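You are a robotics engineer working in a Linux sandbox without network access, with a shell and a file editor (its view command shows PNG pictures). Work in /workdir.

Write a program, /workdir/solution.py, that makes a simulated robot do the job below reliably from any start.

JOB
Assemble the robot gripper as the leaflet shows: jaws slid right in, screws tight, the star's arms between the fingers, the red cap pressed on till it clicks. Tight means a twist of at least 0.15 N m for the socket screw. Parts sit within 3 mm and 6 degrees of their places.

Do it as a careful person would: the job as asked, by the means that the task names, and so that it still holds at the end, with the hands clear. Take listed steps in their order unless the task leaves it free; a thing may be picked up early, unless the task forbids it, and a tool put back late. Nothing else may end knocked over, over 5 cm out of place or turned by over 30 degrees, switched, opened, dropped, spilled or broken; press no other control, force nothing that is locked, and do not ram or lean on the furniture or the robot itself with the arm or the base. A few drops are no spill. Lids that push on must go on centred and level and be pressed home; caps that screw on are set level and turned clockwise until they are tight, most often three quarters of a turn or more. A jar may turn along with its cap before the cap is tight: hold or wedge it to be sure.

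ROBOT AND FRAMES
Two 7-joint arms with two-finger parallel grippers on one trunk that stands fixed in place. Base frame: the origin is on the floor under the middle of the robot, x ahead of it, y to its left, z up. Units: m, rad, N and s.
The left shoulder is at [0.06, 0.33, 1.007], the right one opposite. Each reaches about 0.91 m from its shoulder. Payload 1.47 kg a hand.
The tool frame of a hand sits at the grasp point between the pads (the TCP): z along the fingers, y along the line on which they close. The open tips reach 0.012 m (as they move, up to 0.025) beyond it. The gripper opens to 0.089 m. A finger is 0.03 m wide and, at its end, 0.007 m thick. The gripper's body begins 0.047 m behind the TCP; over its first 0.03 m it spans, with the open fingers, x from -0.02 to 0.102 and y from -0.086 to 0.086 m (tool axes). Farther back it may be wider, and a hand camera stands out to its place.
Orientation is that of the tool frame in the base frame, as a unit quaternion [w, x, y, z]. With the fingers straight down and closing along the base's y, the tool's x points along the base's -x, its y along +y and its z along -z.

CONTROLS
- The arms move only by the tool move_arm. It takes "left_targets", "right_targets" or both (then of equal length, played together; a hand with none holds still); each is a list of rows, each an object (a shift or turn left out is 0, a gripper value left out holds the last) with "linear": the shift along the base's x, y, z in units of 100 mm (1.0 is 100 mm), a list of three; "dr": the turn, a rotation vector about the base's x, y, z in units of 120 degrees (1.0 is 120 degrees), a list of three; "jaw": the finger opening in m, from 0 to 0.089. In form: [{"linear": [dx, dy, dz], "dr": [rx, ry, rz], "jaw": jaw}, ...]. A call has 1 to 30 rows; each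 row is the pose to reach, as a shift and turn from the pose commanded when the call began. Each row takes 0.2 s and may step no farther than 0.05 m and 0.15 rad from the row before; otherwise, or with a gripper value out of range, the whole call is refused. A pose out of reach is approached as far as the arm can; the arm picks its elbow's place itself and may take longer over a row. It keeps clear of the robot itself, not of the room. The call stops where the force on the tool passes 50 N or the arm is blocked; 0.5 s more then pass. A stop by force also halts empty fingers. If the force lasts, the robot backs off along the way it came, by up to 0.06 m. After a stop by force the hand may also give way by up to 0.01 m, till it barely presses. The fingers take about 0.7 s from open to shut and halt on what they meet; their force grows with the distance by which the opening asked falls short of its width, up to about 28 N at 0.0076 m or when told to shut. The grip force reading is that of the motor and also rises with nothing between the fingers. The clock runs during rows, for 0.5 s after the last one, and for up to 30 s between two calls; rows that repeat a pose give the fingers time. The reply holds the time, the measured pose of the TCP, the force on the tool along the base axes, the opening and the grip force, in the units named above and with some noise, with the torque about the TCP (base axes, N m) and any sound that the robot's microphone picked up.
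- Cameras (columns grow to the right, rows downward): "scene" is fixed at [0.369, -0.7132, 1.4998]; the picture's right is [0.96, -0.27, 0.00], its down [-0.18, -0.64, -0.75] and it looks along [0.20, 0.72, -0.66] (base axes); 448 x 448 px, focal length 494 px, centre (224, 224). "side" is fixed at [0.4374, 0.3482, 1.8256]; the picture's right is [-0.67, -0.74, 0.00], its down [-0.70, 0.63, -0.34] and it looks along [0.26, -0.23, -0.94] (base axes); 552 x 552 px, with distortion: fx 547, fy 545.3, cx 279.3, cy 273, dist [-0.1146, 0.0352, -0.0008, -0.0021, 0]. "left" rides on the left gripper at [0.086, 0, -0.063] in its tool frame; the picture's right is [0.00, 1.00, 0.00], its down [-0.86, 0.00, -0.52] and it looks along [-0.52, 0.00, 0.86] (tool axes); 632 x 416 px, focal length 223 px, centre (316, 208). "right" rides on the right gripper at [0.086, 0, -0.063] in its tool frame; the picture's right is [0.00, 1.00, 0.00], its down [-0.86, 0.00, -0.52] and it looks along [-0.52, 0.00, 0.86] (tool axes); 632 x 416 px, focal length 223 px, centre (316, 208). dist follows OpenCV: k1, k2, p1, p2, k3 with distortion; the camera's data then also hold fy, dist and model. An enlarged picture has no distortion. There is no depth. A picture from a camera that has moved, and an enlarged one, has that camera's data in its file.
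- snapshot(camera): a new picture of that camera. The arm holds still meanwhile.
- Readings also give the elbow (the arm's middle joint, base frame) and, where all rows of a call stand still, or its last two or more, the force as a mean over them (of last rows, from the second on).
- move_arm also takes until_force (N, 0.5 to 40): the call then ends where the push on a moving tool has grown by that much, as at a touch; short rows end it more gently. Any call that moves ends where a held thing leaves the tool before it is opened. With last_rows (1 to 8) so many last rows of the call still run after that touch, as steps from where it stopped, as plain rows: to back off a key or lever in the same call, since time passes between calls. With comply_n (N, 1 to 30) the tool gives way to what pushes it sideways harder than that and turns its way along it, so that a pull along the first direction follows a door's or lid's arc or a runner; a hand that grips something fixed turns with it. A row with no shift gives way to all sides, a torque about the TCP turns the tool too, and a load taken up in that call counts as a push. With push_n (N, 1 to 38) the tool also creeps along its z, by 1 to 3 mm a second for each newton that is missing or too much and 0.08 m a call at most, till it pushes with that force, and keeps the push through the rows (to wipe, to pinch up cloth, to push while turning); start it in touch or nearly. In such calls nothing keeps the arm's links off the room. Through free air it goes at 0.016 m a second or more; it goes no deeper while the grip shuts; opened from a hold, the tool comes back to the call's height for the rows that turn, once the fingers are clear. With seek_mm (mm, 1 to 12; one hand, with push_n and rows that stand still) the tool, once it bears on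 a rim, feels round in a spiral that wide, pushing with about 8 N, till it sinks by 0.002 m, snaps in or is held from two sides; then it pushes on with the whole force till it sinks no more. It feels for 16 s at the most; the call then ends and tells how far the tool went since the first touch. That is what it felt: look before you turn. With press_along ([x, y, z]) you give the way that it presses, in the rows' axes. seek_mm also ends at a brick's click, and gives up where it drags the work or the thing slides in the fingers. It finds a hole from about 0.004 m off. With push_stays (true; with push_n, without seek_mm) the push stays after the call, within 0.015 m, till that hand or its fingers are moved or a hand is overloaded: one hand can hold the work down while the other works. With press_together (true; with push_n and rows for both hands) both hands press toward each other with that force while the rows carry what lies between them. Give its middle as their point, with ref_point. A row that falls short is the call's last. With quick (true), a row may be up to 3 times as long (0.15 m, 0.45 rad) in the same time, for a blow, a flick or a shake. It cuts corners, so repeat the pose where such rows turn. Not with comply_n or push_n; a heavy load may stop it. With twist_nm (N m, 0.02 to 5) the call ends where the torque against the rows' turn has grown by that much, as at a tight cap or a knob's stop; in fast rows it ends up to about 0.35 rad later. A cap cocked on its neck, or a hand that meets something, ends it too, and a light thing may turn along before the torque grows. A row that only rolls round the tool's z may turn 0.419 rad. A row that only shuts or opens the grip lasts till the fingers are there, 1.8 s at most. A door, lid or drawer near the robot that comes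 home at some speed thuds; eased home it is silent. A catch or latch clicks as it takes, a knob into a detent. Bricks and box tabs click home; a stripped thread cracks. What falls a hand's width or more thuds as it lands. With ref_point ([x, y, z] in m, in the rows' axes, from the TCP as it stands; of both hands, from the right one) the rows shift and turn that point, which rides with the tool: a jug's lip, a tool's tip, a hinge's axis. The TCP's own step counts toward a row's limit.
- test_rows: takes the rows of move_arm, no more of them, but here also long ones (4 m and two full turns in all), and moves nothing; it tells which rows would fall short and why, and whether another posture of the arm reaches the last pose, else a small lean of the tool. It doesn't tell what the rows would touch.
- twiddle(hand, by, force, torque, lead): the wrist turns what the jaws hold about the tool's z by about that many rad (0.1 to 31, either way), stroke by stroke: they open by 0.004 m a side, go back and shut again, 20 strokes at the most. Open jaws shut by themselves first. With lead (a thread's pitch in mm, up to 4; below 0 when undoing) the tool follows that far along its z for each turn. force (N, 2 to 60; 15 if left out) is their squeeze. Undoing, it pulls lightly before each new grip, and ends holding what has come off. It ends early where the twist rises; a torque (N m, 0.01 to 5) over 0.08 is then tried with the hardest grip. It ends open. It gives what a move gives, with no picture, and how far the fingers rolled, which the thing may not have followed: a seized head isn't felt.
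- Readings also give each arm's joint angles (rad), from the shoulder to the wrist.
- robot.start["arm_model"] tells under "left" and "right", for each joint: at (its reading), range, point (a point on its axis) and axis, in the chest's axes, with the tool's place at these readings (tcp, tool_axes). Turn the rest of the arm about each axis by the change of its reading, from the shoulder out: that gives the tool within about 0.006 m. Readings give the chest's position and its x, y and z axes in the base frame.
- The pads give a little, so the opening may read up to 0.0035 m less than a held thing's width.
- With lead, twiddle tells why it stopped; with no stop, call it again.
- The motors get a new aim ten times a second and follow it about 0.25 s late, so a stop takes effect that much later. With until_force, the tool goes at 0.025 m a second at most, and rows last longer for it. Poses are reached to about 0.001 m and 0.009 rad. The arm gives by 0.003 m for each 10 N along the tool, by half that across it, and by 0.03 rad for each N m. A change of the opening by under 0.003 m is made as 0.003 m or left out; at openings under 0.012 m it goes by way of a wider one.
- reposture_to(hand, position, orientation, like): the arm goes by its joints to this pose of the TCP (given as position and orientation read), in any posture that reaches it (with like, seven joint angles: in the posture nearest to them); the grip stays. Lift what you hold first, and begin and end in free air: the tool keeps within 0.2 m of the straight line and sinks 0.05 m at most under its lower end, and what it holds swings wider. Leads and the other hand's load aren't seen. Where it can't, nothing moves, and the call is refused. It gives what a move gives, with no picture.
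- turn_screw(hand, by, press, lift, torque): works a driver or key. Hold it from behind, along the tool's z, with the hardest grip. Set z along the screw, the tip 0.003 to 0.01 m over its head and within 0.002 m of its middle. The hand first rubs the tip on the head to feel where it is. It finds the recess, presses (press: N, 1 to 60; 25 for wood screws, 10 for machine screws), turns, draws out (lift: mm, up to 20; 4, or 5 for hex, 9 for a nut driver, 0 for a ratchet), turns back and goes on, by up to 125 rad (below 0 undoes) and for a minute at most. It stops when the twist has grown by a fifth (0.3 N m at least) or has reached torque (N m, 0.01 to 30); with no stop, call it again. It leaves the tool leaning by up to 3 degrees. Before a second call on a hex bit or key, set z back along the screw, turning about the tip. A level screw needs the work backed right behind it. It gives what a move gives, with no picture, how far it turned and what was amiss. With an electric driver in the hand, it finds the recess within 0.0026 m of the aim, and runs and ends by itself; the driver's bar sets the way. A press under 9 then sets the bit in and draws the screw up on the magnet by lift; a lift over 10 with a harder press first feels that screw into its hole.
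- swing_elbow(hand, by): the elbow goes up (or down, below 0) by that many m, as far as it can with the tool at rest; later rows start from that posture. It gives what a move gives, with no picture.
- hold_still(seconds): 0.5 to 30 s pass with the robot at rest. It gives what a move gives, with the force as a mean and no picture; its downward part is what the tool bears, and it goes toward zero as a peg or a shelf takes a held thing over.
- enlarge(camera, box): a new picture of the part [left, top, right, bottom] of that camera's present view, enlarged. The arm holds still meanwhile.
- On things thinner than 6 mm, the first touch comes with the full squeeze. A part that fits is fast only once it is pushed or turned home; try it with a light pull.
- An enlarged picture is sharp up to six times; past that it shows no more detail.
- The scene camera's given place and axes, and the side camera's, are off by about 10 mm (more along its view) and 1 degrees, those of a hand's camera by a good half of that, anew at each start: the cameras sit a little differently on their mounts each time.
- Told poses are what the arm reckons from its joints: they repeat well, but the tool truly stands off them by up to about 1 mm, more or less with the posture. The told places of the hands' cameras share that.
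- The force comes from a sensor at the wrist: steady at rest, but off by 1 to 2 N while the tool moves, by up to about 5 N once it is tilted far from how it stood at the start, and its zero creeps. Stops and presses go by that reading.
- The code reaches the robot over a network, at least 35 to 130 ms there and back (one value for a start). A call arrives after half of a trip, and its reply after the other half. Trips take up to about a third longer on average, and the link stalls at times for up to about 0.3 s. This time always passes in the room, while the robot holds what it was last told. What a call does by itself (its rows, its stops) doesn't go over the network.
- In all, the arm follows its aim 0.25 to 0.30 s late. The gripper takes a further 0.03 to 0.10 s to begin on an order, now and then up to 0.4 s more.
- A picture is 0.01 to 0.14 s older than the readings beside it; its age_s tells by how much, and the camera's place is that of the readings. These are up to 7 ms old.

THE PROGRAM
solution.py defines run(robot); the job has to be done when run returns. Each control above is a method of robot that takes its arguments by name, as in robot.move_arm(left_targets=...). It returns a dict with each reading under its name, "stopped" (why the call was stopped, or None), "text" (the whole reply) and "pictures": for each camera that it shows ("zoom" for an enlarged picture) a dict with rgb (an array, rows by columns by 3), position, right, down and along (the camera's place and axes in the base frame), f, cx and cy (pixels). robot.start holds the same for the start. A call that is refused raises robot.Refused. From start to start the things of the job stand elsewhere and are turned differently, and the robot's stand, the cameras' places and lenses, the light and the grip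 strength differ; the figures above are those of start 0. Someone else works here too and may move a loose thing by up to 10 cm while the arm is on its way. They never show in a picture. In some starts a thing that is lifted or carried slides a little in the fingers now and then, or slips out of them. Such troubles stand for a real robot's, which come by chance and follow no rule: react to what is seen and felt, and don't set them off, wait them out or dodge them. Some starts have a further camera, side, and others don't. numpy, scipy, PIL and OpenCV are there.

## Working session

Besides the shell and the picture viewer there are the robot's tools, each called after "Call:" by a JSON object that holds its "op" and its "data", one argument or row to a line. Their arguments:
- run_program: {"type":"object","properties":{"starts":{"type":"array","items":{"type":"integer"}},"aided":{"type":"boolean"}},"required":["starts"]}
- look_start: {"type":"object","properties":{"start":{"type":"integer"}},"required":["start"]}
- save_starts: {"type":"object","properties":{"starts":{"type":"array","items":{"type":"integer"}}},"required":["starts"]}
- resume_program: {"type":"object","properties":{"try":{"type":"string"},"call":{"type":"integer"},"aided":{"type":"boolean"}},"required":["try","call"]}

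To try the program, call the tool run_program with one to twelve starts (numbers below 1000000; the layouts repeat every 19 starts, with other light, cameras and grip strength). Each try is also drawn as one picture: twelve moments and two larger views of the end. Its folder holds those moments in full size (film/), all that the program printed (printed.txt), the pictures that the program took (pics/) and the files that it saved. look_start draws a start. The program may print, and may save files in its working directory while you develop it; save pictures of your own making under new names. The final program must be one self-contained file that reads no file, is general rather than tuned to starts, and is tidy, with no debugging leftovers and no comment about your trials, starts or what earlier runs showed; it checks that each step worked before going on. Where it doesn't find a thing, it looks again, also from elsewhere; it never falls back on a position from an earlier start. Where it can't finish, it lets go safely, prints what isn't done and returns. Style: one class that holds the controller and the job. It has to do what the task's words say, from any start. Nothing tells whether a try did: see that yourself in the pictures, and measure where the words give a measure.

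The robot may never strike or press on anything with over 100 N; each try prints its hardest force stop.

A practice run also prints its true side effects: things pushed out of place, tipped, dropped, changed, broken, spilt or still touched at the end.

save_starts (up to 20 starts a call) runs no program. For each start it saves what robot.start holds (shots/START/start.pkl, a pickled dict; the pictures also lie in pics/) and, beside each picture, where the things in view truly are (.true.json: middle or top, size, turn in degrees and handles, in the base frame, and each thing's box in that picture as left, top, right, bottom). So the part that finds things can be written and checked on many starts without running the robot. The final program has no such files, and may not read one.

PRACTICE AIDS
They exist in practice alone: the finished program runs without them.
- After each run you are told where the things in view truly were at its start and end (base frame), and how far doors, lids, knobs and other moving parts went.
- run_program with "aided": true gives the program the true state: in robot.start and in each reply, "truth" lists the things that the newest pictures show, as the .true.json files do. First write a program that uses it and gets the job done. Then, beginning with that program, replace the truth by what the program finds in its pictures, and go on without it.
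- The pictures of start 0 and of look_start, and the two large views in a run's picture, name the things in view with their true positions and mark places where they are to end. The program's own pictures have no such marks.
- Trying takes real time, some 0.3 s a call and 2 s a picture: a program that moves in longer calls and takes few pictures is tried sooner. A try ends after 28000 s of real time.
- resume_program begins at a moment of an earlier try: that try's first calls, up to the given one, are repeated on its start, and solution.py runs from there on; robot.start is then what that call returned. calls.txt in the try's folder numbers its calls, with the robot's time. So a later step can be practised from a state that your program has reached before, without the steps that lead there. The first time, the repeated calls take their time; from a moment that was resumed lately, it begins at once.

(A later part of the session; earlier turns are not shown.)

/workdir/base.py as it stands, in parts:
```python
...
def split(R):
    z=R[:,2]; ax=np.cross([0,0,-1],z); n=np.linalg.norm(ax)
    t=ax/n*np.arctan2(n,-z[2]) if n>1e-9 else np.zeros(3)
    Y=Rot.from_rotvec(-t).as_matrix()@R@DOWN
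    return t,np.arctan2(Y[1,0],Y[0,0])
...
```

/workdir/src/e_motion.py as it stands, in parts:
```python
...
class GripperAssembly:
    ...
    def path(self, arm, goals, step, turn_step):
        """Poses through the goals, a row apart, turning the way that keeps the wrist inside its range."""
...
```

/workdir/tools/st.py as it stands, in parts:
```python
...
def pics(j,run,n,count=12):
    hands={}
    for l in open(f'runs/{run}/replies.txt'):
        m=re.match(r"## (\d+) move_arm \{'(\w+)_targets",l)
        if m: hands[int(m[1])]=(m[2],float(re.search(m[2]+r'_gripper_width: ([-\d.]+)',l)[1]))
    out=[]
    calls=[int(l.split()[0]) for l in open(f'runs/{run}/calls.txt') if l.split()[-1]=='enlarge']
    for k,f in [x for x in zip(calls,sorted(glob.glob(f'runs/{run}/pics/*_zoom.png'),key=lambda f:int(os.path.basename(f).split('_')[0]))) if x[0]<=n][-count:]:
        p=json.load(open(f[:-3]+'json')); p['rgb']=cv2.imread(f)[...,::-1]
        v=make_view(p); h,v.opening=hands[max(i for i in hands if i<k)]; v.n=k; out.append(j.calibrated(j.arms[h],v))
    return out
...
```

View /workdir/v/m.png

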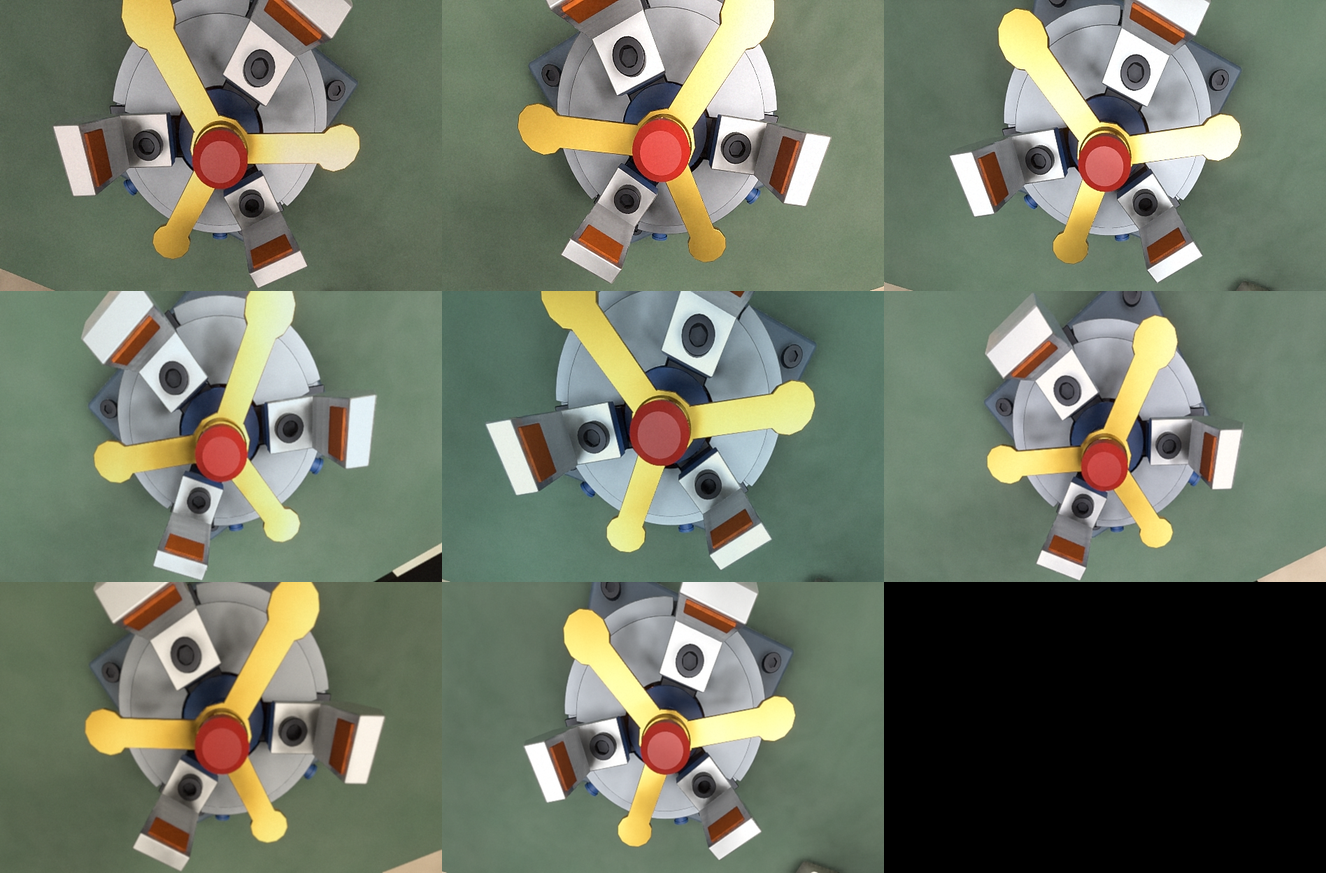

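View /workdir/v/m2.png

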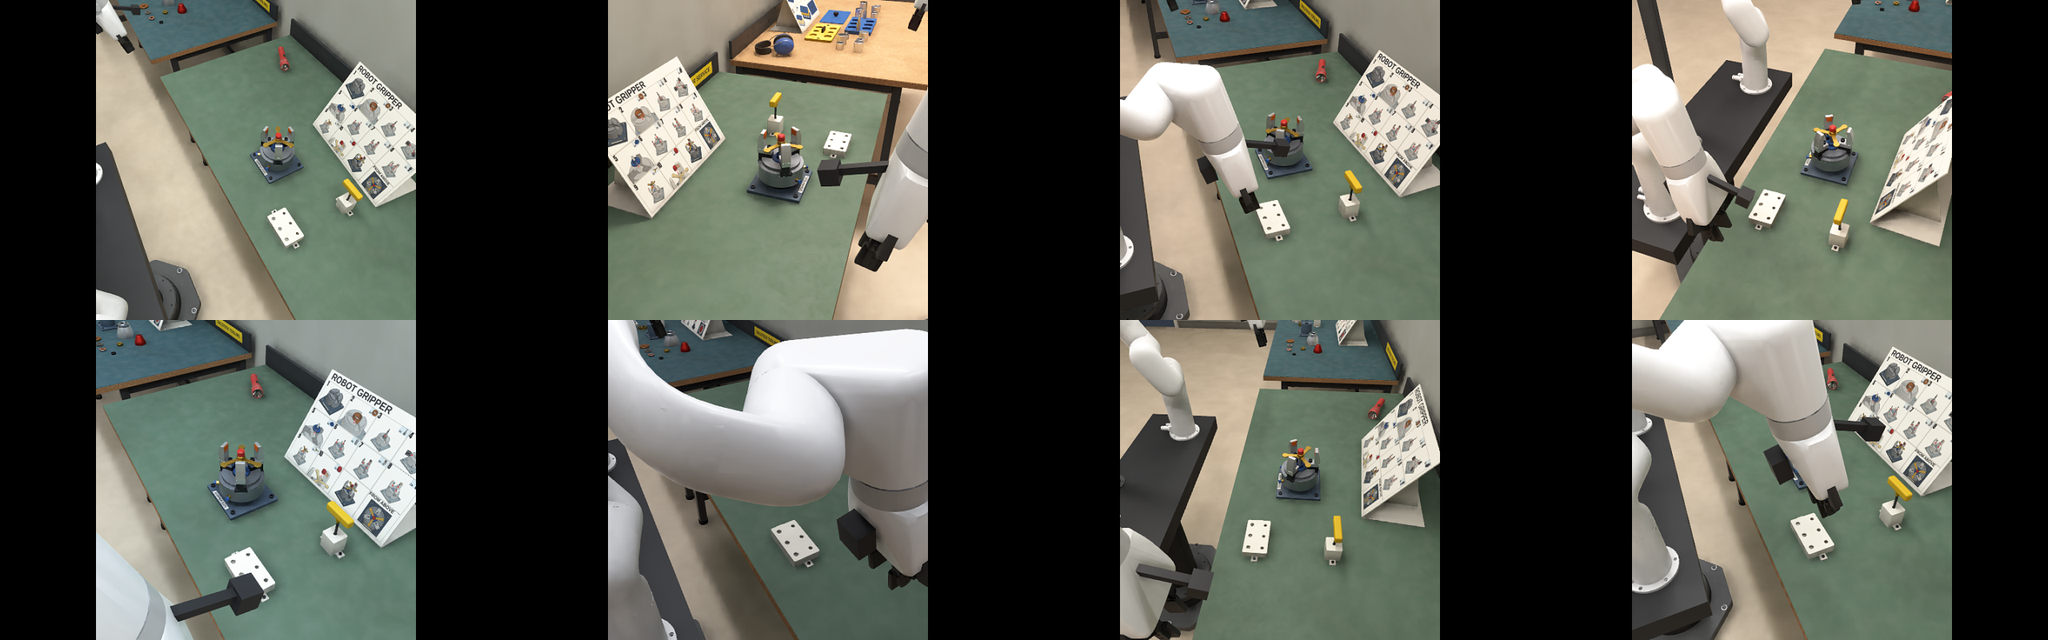

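Call:
{"op": "run_program", "data": {
  "starts": [33,34,35,37,1008,5019,77777,424242]
}}

```text
start 33: the program ran to its end; ended at 2351 s after 1007 calls; force stops 0; side effects: none; picture: runs/036_start33/film.png
truly, at the start (base frame, m): bronze guide sleeve middle [0.541, 0.222, 0.752], turned 73.0 degrees; piston middle [0.702, 0.216, 0.796], turned 27.0 degrees; blue chip cover middle [0.815, -0.148, 0.748], turned -43.0 degrees; black base jaw middle [0.576, 0.012, 0.755], turned 35.0 degrees; dowel pin middle [0.486, 0.034, 0.751], turned 140.0 degrees; aluminium finger middle [0.614, 0.103, 0.771], turned 19.0 degrees; black base jaw middle [0.519, 0.114, 0.755], turned 148.0 degrees; dowel pin middle [0.777, -0.28, 0.751], turned 135.0 degrees; aluminium finger middle [0.678, 0.131, 0.771], turned 115.0 degrees; black base jaw middle [0.535, 0.297, 0.755], turned -101.0 degrees; dowel pin middle [0.501, -0.362, 0.751], turned 131.0 degrees; aluminium finger middle [0.775, 0.254, 0.771], turned -102.0 degrees; brass pusher star middle [0.703, -0.495, 0.747], turned -105.0 degrees; socket screw middle [0.565, -0.305, 0.758], turned -90.0 degrees; socket screw middle [0.565, -0.345, 0.758], turned -90.0 degrees; socket screw middle [0.565, -0.385, 0.758], turned -90.0 degrees
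truly, at the end (base frame, m): bronze guide sleeve middle [0.66, -0.1, 0.792], turned 139.0 degrees; piston middle [0.66, -0.1, 0.835], turned 70.0 degrees; blue chip cover middle [0.66, -0.1, 0.832], turned -123.0 degrees; black base jaw middle [0.641, -0.133, 0.821], turned -121.0 degrees; dowel pin middle [0.634, -0.146, 0.836], turned 109.0 degrees; aluminium finger middle [0.704, -0.101, 0.868], turned -2.0 degrees; black base jaw middle [0.699, -0.1, 0.821], turned 0.0 degrees; dowel pin middle [0.634, -0.054, 0.836], turned 157.0 degrees; aluminium finger middle [0.638, -0.062, 0.868], turned 119.0 degrees; black base jaw middle [0.64, -0.066, 0.821], turned 119.0 degrees; dowel pin middle [0.713, -0.1, 0.836], turned 2.0 degrees; aluminium finger middle [0.639, -0.138, 0.868], turned -122.0 degrees; brass pusher star middle [0.648, -0.1, 0.875], turned -90.0 degrees; socket screw middle [0.643, -0.071, 0.844], turned -79.0 degrees; socket screw middle [0.694, -0.1, 0.844], turned -9.0 degrees; socket screw middle [0.644, -0.129, 0.844], turned 50.0 degrees
Setback: the jaw is not where it was
Setback: the cover does not go in
The gripper is assembled.

start 34: the program ran to its end; ended at 2584 s after 1077 calls; force stops 0; side effects: none; picture: runs/036_start34/film.png
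truly, at the start (base frame, m): bronze guide sleeve middle [0.777, -0.035, 0.752], turned -178.0 degrees; piston middle [0.736, 0.084, 0.796], turned -53.0 degrees; blue chip cover middle [0.69, -0.158, 0.748], turned -86.0 degrees; black base jaw middle [0.448, 0.056, 0.755], turned 34.0 degrees; dowel pin middle [0.619, 0.066, 0.763], turned 79.0 degrees; aluminium finger middle [0.683, 0.149, 0.771], turned 18.0 degrees; black base jaw middle [0.492, 0.15, 0.755], turned -163.0 degrees; dowel pin middle [0.641, -0.184, 0.751], turned 132.0 degrees; aluminium finger middle [0.701, 0.209, 0.771], turned 127.0 degrees; black base jaw middle [0.458, 0.269, 0.755], turned -108.0 degrees; dowel pin middle [0.599, -0.439, 0.751], turned 7.0 degrees; aluminium finger middle [0.531, 0.377, 0.771], turned -127.0 degrees; brass pusher star middle [0.592, -0.343, 0.747], turned -95.0 degrees; socket screw middle [0.515, -0.205, 0.758], turned -90.0 degrees; socket screw middle [0.515, -0.245, 0.758], turned -90.0 degrees; socket screw middle [0.515, -0.285, 0.758], turned -90.0 degrees
truly, at the end (base frame, m): bronze guide sleeve middle [0.61, -0.001, 0.792], turned -41.0 degrees; piston middle [0.61, -0.001, 0.835], turned -76.0 degrees; blue chip cover middle [0.61, -0.001, 0.832], turned -161.0 degrees; black base jaw middle [0.59, -0.034, 0.821], turned -121.0 degrees; dowel pin middle [0.665, -0.001, 0.836], turned 175.0 degrees; aluminium finger middle [0.656, -0.001, 0.868], turned 0.0 degrees; black base jaw middle [0.591, 0.033, 0.821], turned 119.0 degrees; dowel pin middle [0.583, -0.046, 0.836], turned 158.0 degrees; aluminium finger middle [0.589, 0.037, 0.868], turned 120.0 degrees; black base jaw middle [0.65, -0.001, 0.821], turned 0.0 degrees; dowel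 pin middle [0.584, 0.045, 0.836], turned 90.0 degrees; aluminium finger middle [0.587, -0.039, 0.868], turned -122.0 degrees; brass pusher star middle [0.598, -0.001, 0.875], turned -90.0 degrees; socket screw middle [0.645, -0.001, 0.844], turned 53.0 degrees; socket screw middle [0.593, -0.03, 0.844], turned 45.0 degrees; socket screw middle [0.594, 0.028, 0.844], turned -69.0 degrees
Setback: the left hand met something
Setback: no dowel is in sight and within reach
Setback: the fingers did not close on the dowel
The gripper is assembled.

start 35: the program ran to its end; ended at 2157 s after 979 calls; force stops 0; side effects: none; picture: runs/036_start35/film.png
truly, at the start (base frame, m): bronze guide sleeve middle [0.388, 0.252, 0.752], turned 164.0 degrees; piston middle [0.441, -0.041, 0.796], turned 68.0 degrees; blue chip cover middle [0.51, -0.499, 0.748], turned 2.0 degrees; black base jaw middle [0.477, 0.022, 0.755], turned -13.0 degrees; dowel pin middle [0.635, -0.412, 0.751], turned 41.0 degrees; aluminium finger middle [0.547, -0.014, 0.771], turned -34.0 degrees; black base jaw middle [0.46, 0.119, 0.755], turned 151.0 degrees; dowel pin middle [0.565, -0.405, 0.751], turned 78.0 degrees; aluminium finger middle [0.633, 0.021, 0.771], turned 88.0 degrees; black base jaw middle [0.558, 0.264, 0.755], turned -152.0 degrees; dowel pin middle [0.446, -0.482, 0.751], turned 142.0 degrees; aluminium finger middle [0.547, 0.15, 0.771], turned 135.0 degrees; brass pusher star middle [0.619, -0.543, 0.747], turned -101.0 degrees; socket screw middle [0.465, -0.355, 0.758], turned -90.0 degrees; socket screw middle [0.465, -0.395, 0.758], turned -90.0 degrees; socket screw middle [0.465, -0.435, 0.758], turned -90.0 degrees
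truly, at the end (base frame, m): bronze guide sleeve middle [0.56, -0.15, 0.792], turned -122.0 degrees; piston middle [0.56, -0.15, 0.835], turned 50.0 degrees; blue chip cover middle [0.56, -0.15, 0.832], turned 77.0 degrees; black base jaw middle [0.599, -0.15, 0.821], turned 0.0 degrees; dowel pin middle [0.533, -0.196, 0.836], turned 123.0 degrees; aluminium finger middle [0.537, -0.112, 0.868], turned 119.0 degrees; black base jaw middle [0.54, -0.184, 0.821], turned -121.0 degrees; dowel pin middle [0.613, -0.15, 0.836], turned 138.0 degrees; aluminium finger middle [0.604, -0.15, 0.868], turned 0.0 degrees; black base jaw middle [0.54, -0.117, 0.821], turned 120.0 degrees; dowel pin middle [0.533, -0.104, 0.836], turned -158.0 degrees; aluminium finger middle [0.537, -0.188, 0.868], turned -121.0 degrees; brass pusher star middle [0.566, -0.161, 0.875], turned 30.0 degrees; socket screw middle [0.594, -0.15, 0.844], turned -14.0 degrees; socket screw middle [0.543, -0.179, 0.844], turned 63.0 degrees; socket screw middle [0.543, -0.121, 0.844], turned -17.0 degrees
Setback: the jaw slipped out of the fingers
Setback: the star slipped out of the fingers
The gripper is assembled.

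start 37: the program ran to its end; ended at 1971 s after 861 calls; force stops 0; side effects: none; picture: runs/036_start37/film.png
truly, at the start (base frame, m): bronze guide sleeve middle [0.77, 0.151, 0.752], turned -27.0 degrees; piston middle [0.688, 0.153, 0.796], turned -32.0 degrees; blue chip cover middle [0.757, -0.056, 0.748], turned 18.0 degrees; black base jaw middle [0.532, 0.067, 0.755], turned 64.0 degrees; dowel pin middle [0.664, -0.183, 0.751], turned -126.0 degrees; aluminium finger middle [0.751, 0.023, 0.771], turned -68.0 degrees; black base jaw middle [0.442, 0.081, 0.755], turned 87.0 degrees; dowel pin middle [0.455, -0.147, 0.751], turned -71.0 degrees; aluminium finger middle [0.638, 0.081, 0.771], turned 129.0 degrees; black base jaw middle [0.526, 0.293, 0.755], turned -85.0 degrees; dowel pin middle [0.509, -0.218, 0.751], turned -70.0 degrees; aluminium finger middle [0.603, 0.166, 0.771], turned -83.0 degrees; brass pusher star middle [0.589, -0.422, 0.747], turned -88.0 degrees; socket screw middle [0.515, -0.305, 0.758], turned -90.0 degrees; socket screw middle [0.515, -0.345, 0.758], turned -90.0 degrees; socket screw middle [0.515, -0.385, 0.758], turned -90.0 degrees
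truly, at the end (base frame, m): bronze guide sleeve middle [0.61, -0.1, 0.792], turned -132.0 degrees; piston middle [0.61, -0.1, 0.835], turned -23.0 degrees; blue chip cover middle [0.61, -0.1, 0.832], turned 102.0 degrees; black base jaw middle [0.649, -0.1, 0.821], turned 0.0 degrees; aluminium finger middle [0.654, -0.101, 0.868], turned 1.0 degrees; black base jaw middle [0.59, -0.066, 0.821], turned 119.0 degrees; dowel pin middle [0.583, -0.054, 0.836], turned -60.0 degrees; aluminium finger middle [0.588, -0.062, 0.868], turned 119.0 degrees; black base jaw middle [0.591, -0.134, 0.821], turned -121.0 degrees; dowel pin middle [0.663, -0.101, 0.836], turned -118.0 degrees; aluminium finger middle [0.588, -0.138, 0.868], turned -122.0 degrees; brass pusher star middle [0.617, -0.11, 0.875], turned 30.0 degrees; socket screw middle [0.593, -0.071, 0.844], turned -67.0 degrees; socket screw middle [0.644, -0.1, 0.844], turned 2.0 degrees; socket screw middle [0.593, -0.129, 0.844], turned 59.0 degrees; red retaining cap middle [0.61, -0.1, 0.89], turned -55.0 degrees
Setback: the jaw is not where it was
The gripper is assembled.

start 1008: the program ran to its end; ended at 1892 s after 838 calls; force stops 0; side effects: none; picture: runs/036_start1008/film.png
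truly, at the start (base frame, m): bronze guide sleeve middle [0.79, 0.152, 0.752], turned 42.0 degrees; piston middle [0.703, 0.369, 0.796], turned -75.0 degrees; blue chip cover middle [0.511, -0.112, 0.748], turned -59.0 degrees; black base jaw middle [0.489, 0.099, 0.755], turned -37.0 degrees; dowel pin middle [0.658, 0.035, 0.751], turned 79.0 degrees; aluminium finger middle [0.532, 0.03, 0.771], turned 8.0 degrees; black base jaw middle [0.489, 0.223, 0.755], turned 88.0 degrees; dowel pin middle [0.665, -0.154, 0.751], turned 120.0 degrees; aluminium finger middle [0.62, 0.135, 0.771], turned 106.0 degrees; black base jaw middle [0.55, 0.347, 0.755], turned -133.0 degrees; dowel pin middle [0.752, -0.228, 0.751], turned -33.0 degrees; aluminium finger middle [0.721, 0.259, 0.771], turned -113.0 degrees; brass pusher star middle [0.657, -0.405, 0.747], turned -94.0 degrees; socket screw middle [0.565, -0.255, 0.758], turned -90.0 degrees; socket screw middle [0.565, -0.295, 0.758], turned -90.0 degrees; socket screw middle [0.565, -0.335, 0.758], turned -90.0 degrees
truly, at the end (base frame, m): bronze guide sleeve middle [0.66, -0.05, 0.792], turned -19.0 degrees; piston middle [0.66, -0.05, 0.835], turned -139.0 degrees; blue chip cover middle [0.66, -0.05, 0.832], turned -163.0 degrees; black base jaw middle [0.64, -0.084, 0.821], turned -121.0 degrees; dowel pin middle [0.714, -0.05, 0.836], turned 22.0 degrees; aluminium finger middle [0.639, -0.012, 0.868], turned 121.0 degrees; black base jaw middle [0.699, -0.05, 0.821], turned 0.0 degrees; dowel pin middle [0.633, -0.096, 0.836], turned -172.0 degrees; aluminium finger middle [0.704, -0.05, 0.868], turned -1.0 degrees; black base jaw middle [0.641, -0.017, 0.821], turned 119.0 degrees; dowel pin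 middle [0.634, -0.005, 0.836], turned 9.0 degrees; aluminium finger middle [0.638, -0.089, 0.868], turned -122.0 degrees; brass pusher star middle [0.648, -0.05, 0.875], turned -90.0 degrees; socket screw middle [0.643, -0.022, 0.844], turned -65.0 degrees; socket screw middle [0.694, -0.05, 0.844], turned -7.0 degrees; socket screw middle [0.643, -0.08, 0.844], turned 57.0 degrees
The gripper is assembled.

start 5019: the program ran to its end; ended at 1897 s after 808 calls; force stops 0; side effects: none; picture: runs/036_start5019/film.png
truly, at the start (base frame, m): bronze guide sleeve middle [0.394, 0.439, 0.752], turned -46.0 degrees; piston middle [0.675, 0.042, 0.796], turned 99.0 degrees; blue chip cover middle [0.356, 0.081, 0.748], turned 110.0 degrees; black base jaw middle [0.369, 0.156, 0.755], turned -156.0 degrees; dowel pin middle [0.389, -0.339, 0.745], turned 2.0 degrees; aluminium finger middle [0.618, 0.148, 0.771], turned -164.0 degrees; black base jaw middle [0.395, 0.223, 0.755], turned 118.0 degrees; dowel pin middle [0.529, -0.265, 0.751], turned -93.0 degrees; aluminium finger middle [0.593, 0.256, 0.771], turned 141.0 degrees; black base jaw middle [0.37, 0.306, 0.755], turned -119.0 degrees; dowel pin middle [0.375, 0.02, 0.751], turned -103.0 degrees; aluminium finger middle [0.484, 0.336, 0.771], turned -132.0 degrees; brass pusher star middle [0.49, -0.358, 0.747], turned -94.0 degrees; socket screw middle [0.415, -0.205, 0.758], turned -90.0 degrees; socket screw middle [0.415, -0.245, 0.758], turned -90.0 degrees; socket screw middle [0.415, -0.285, 0.758], turned -90.0 degrees
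truly, at the end (base frame, m): bronze guide sleeve middle [0.51, -0.001, 0.792], turned -128.0 degrees; piston middle [0.51, -0.001, 0.835], turned 100.0 degrees; blue chip cover middle [0.51, -0.001, 0.832], turned 64.0 degrees; black base jaw middle [0.549, 0.0, 0.821], turned 0.0 degrees; dowel pin middle [0.483, -0.047, 0.836], turned -84.0 degrees; aluminium finger middle [0.487, -0.039, 0.868], turned -121.0 degrees; black base jaw middle [0.491, 0.033, 0.821], turned 120.0 degrees; dowel pin middle [0.563, 0.0, 0.836], turned -87.0 degrees; aluminium finger middle [0.488, 0.037, 0.868], turned 120.0 degrees; black base jaw middle [0.49, -0.034, 0.821], turned -121.0 degrees; dowel pin middle [0.483, 0.045, 0.836], turned -79.0 degrees; aluminium finger middle [0.555, 0.0, 0.868], turned 0.0 degrees; brass pusher star middle [0.497, -0.001, 0.875], turned -90.0 degrees; socket screw middle [0.544, 0.0, 0.844], turned 52.0 degrees; socket screw middle [0.493, -0.03, 0.844], turned 53.0 degrees; socket screw middle [0.493, 0.028, 0.844], turned -68.0 degrees
The gripper is assembled.

start 77777: the program ran to its end; ended at 1897 s after 825 calls; force stops 0; side effects: none; picture: runs/036_start77777/film.png
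truly, at the start (base frame, m): bronze guide sleeve middle [0.745, 0.148, 0.752], turned 53.0 degrees; piston middle [0.635, 0.007, 0.796], turned 59.0 degrees; blue chip cover middle [0.361, -0.355, 0.748], turned -81.0 degrees; black base jaw middle [0.43, 0.018, 0.755], turned -24.0 degrees; dowel pin middle [0.587, -0.592, 0.751], turned -105.0 degrees; aluminium finger middle [0.507, 0.061, 0.771], turned 35.0 degrees; black base jaw middle [0.423, 0.115, 0.755], turned 84.0 degrees; dowel pin middle [0.581, -0.322, 0.751], turned 114.0 degrees; aluminium finger middle [0.612, 0.12, 0.771], turned -12.0 degrees; black base jaw middle [0.434, 0.198, 0.755], turned -133.0 degrees; dowel pin middle [0.434, -0.155, 0.751], turned -62.0 degrees; aluminium finger middle [0.635, 0.226, 0.771], turned -48.0 degrees; brass pusher star middle [0.57, -0.546, 0.747], turned -94.0 degrees; socket screw middle [0.465, -0.355, 0.758], turned -90.0 degrees; socket screw middle [0.465, -0.395, 0.758], turned -90.0 degrees; socket screw middle [0.465, -0.435, 0.758], turned -90.0 degrees
truly, at the end (base frame, m): bronze guide sleeve middle [0.56, -0.15, 0.792], turned 28.0 degrees; piston middle [0.561, -0.151, 0.835], turned 48.0 degrees; blue chip cover middle [0.561, -0.151, 0.832], turned -141.0 degrees; black base jaw middle [0.541, -0.118, 0.821], turned 119.0 degrees; dowel pin middle [0.614, -0.15, 0.836], turned -68.0 degrees; aluminium finger middle [0.605, -0.151, 0.868], turned 0.0 degrees; black base jaw middle [0.6, -0.151, 0.821], turned 0.0 degrees; dowel pin middle [0.533, -0.196, 0.836], turned 128.0 degrees; aluminium finger middle [0.538, -0.188, 0.868], turned -122.0 degrees; black base jaw middle [0.54, -0.184, 0.821], turned -121.0 degrees; dowel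 pin middle [0.534, -0.105, 0.836], turned -115.0 degrees; aluminium finger middle [0.539, -0.113, 0.868], turned 120.0 degrees; brass pusher star middle [0.567, -0.161, 0.875], turned 30.0 degrees; socket screw middle [0.543, -0.18, 0.844], turned 61.0 degrees; socket screw middle [0.543, -0.122, 0.844], turned -57.0 degrees; socket screw middle [0.595, -0.151, 0.844], turned 8.0 degrees
The gripper is assembled.

start 424242: the program ran to its end; ended at 1921 s after 817 calls; force stops 0; side effects: none; picture: runs/036_start424242/film.png
truly, at the start (base frame, m): bronze guide sleeve middle [0.745, 0.148, 0.752], turned 53.0 degrees; piston middle [0.635, 0.007, 0.796], turned 59.0 degrees; blue chip cover middle [0.361, -0.355, 0.748], turned -81.0 degrees; black base jaw middle [0.43, 0.018, 0.755], turned -24.0 degrees; dowel pin middle [0.587, -0.592, 0.751], turned -105.0 degrees; aluminium finger middle [0.507, 0.061, 0.771], turned 35.0 degrees; black base jaw middle [0.423, 0.115, 0.755], turned 84.0 degrees; dowel pin middle [0.581, -0.322, 0.751], turned 114.0 degrees; aluminium finger middle [0.612, 0.12, 0.771], turned -12.0 degrees; black base jaw middle [0.434, 0.198, 0.755], turned -133.0 degrees; dowel pin middle [0.434, -0.155, 0.751], turned -62.0 degrees; aluminium finger middle [0.635, 0.226, 0.771], turned -48.0 degrees; brass pusher star middle [0.57, -0.546, 0.747], turned -94.0 degrees; socket screw middle [0.465, -0.355, 0.758], turned -90.0 degrees; socket screw middle [0.465, -0.395, 0.758], turned -90.0 degrees; socket screw middle [0.465, -0.435, 0.758], turned -90.0 degrees
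truly, at the end (base frame, m): bronze guide sleeve middle [0.56, -0.15, 0.792], turned 72.0 degrees; piston middle [0.56, -0.15, 0.835], turned 50.0 degrees; blue chip cover middle [0.56, -0.15, 0.832], turned -119.0 degrees; black base jaw middle [0.54, -0.116, 0.821], turned 119.0 degrees; aluminium finger middle [0.603, -0.15, 0.868], turned -1.0 degrees; black base jaw middle [0.598, -0.151, 0.821], turned -1.0 degrees; dowel pin middle [0.533, -0.196, 0.836], turned 125.0 degrees; aluminium finger middle [0.538, -0.189, 0.868], turned -122.0 degrees; black base jaw middle [0.54, -0.184, 0.821], turned -121.0 degrees; dowel pin middle [0.534, -0.104, 0.836], turned -62.0 degrees; aluminium finger middle [0.538, -0.112, 0.868], turned 118.0 degrees; brass pusher star middle [0.566, -0.161, 0.875], turned 31.0 degrees; socket screw middle [0.593, -0.15, 0.844], turned 1.0 degrees; socket screw middle [0.543, -0.121, 0.844], turned -59.0 degrees; socket screw middle [0.543, -0.179, 0.844], turned 59.0 degrees; red retaining cap middle [0.56, -0.15, 0.89], turned -79.0 degrees
The gripper is assembled.
```

```bash
cd /workdir && cat > tools/seq.py <<'EOF'
"usage: seq.py run first last [cols] [scale]: montage of a run's zoom pictures by their index"
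import sys,glob,os,json,cv2,numpy as np
run,a,b=sys.argv[1],int(sys.argv[2]),int(sys.argv[3]); cols=int(sys.argv[4]) if len(sys.argv)>4 else 8; sc=float(sys.argv[5]) if len(sys.argv)>5 else .3
F=sorted(glob.glob(f'runs/{run}/pics/*_zoom.png'),key=lambda f:int(os.path.basename(f).split('_')[0]))
calls=[int(l.split()[0]) for l in open(f'runs/{run}/calls.txt') if l.split()[-1]=='enlarge']
T=[]
for k,f in zip(calls,F):
    if a<=k<=b:
        im=cv2.resize(cv2.imread(f),(int(632*sc),int(416*sc)),interpolation=cv2.INTER_AREA); im=(255*(im/255.)**.75).astype(np.uint8); cv2.putText(im,str(k),(3,16),0,.55,(0,255,255),2); T.append(im)
T+=[T[0]*0]*(-len(T)%cols); cv2.imwrite(sys.argv[6] if len(sys.argv)>6 else 'v/m.png',np.vstack([np.hstack(T[i:i+cols]) for i in range(0,len(T),cols)]))
EOF
python3 tools/seq.py 036_start37 245 320 7 .3; python3 tools/seq.py 036_start424242 215 290 7 .3 v/m2.png
```

```text
(no output)
```

View /workdir/v/m.png

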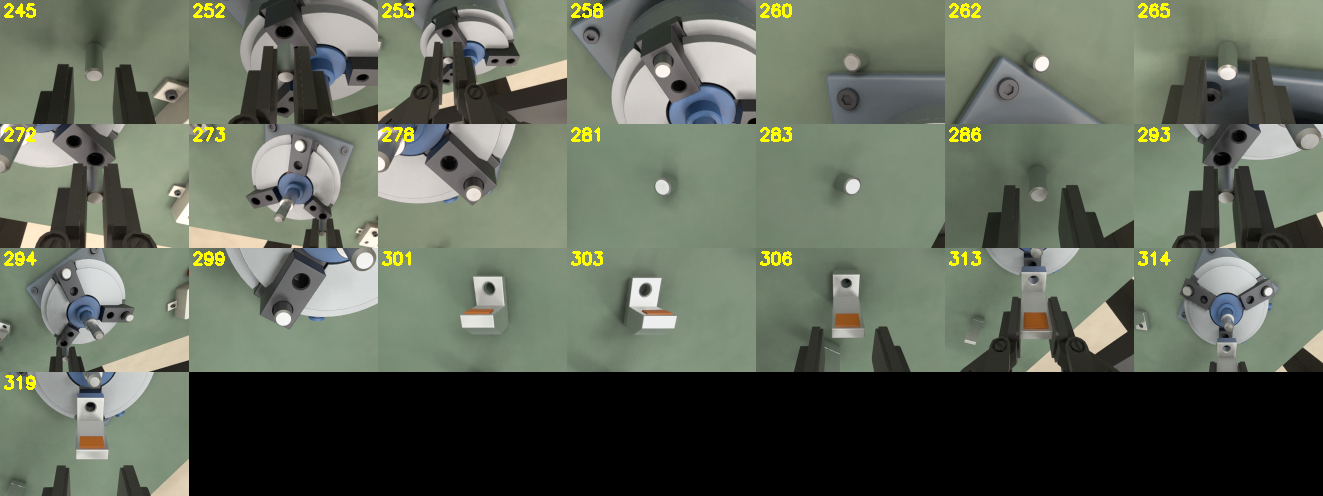

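View /workdir/v/m2.png

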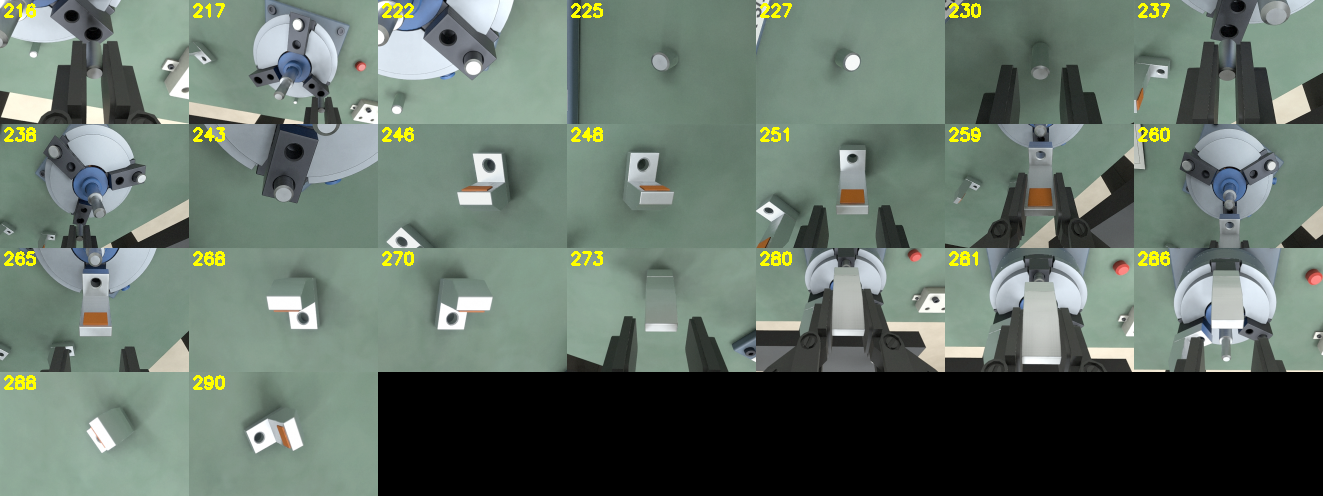

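```bash
cd /workdir && python3 tools/seq.py 036_start33 178 290 8 .26; python3 tools/seq.py 036_start34 56 330 12 .19 v/m2.png
```

```text
(no output)
```

View /workdir/v/m.png

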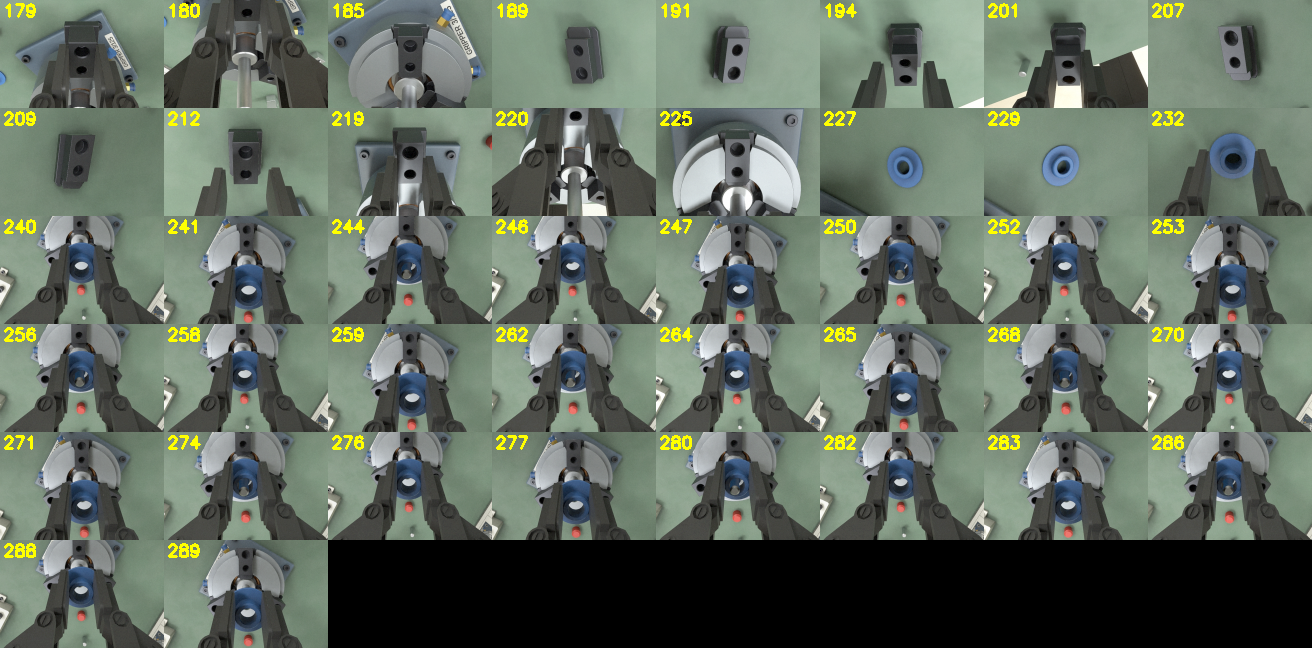

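View /workdir/v/m2.png

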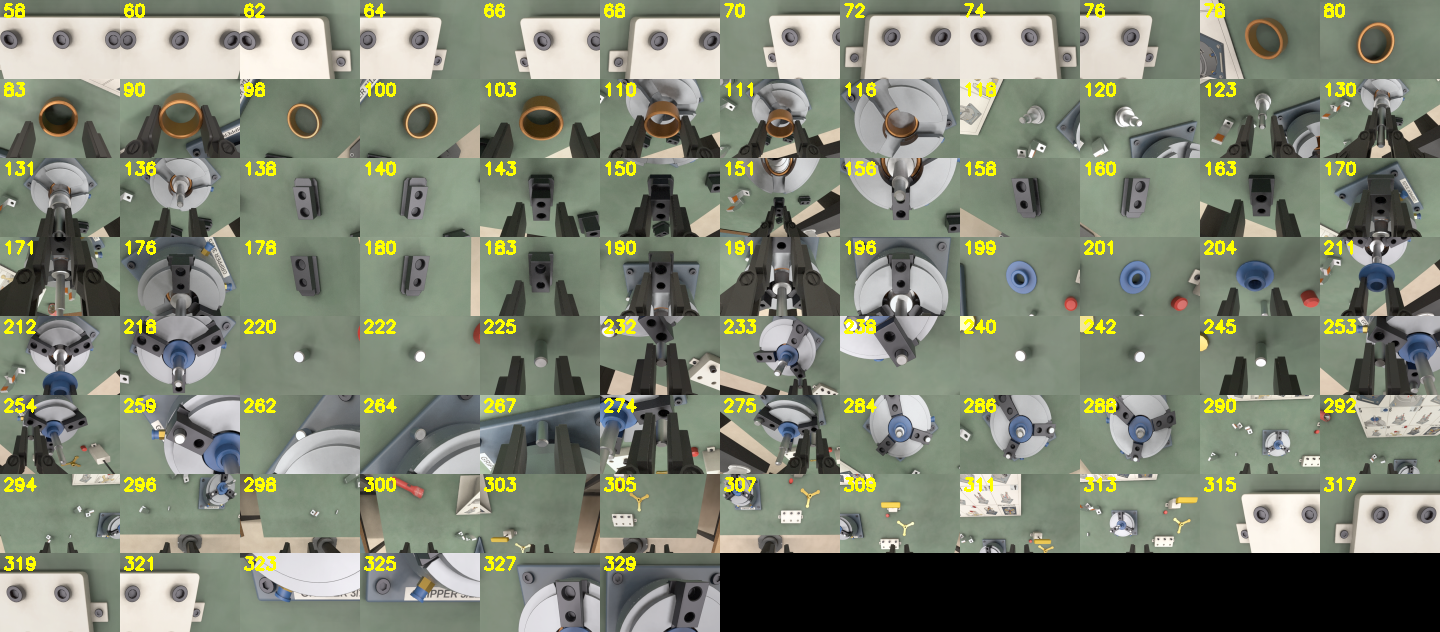

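```bash
cd /workdir && python3 tools/seq.py 036_start33 232 250 3 .75; python3 tools/seq.py 036_start34 267 288 3 .75 v/m2.png; sed -n 268,290p runs/036_start34/calls.txt | tr '\n' ';'; echo; sed -n 232,252p runs/036_start33/calls.txt | tr '\n' ';'
```

```text
268 693.1 s move_arm;269 694.1 s move_arm;270 695.5 s move_arm;271 699.2 s move_arm;272 700.5 s move_arm;273 701.7 s move_arm;274 701.8 s enlarge;275 702.4 s enlarge;276 704.4 s move_arm;277 709.6 s move_arm;278 710.4 s move_arm;279 711.6 s move_arm;280 715.2 s move_arm;281 716.3 s move_arm;282 720.3 s move_arm;283 725.6 s move_arm;284 725.7 s enlarge;285 730.5 s move_arm;286 730.6 s enlarge;287 735.4 s move_arm;288 735.5 s enlarge;289 743.2 s move_arm;290 743.3 s enlarge;
232 625.7 s enlarge;233 628.1 s move_arm;234 629.0 s move_arm;235 630.5 s move_arm;236 631.9 s move_arm;237 638.1 s move_arm;238 639.5 s move_arm;239 640.8 s move_arm;240 640.9 s enlarge;241 641.0 s enlarge;242 642.6 s move_arm;243 647.0 s move_arm;244 647.2 s enlarge;245 650.1 s move_arm;246 650.2 s enlarge;247 650.4 s enlarge;248 651.9 s move_arm;249 656.2 s move_arm;250 656.4 s enlarge;251 658.7 s move_arm;252 658.8 s enlarge;
```

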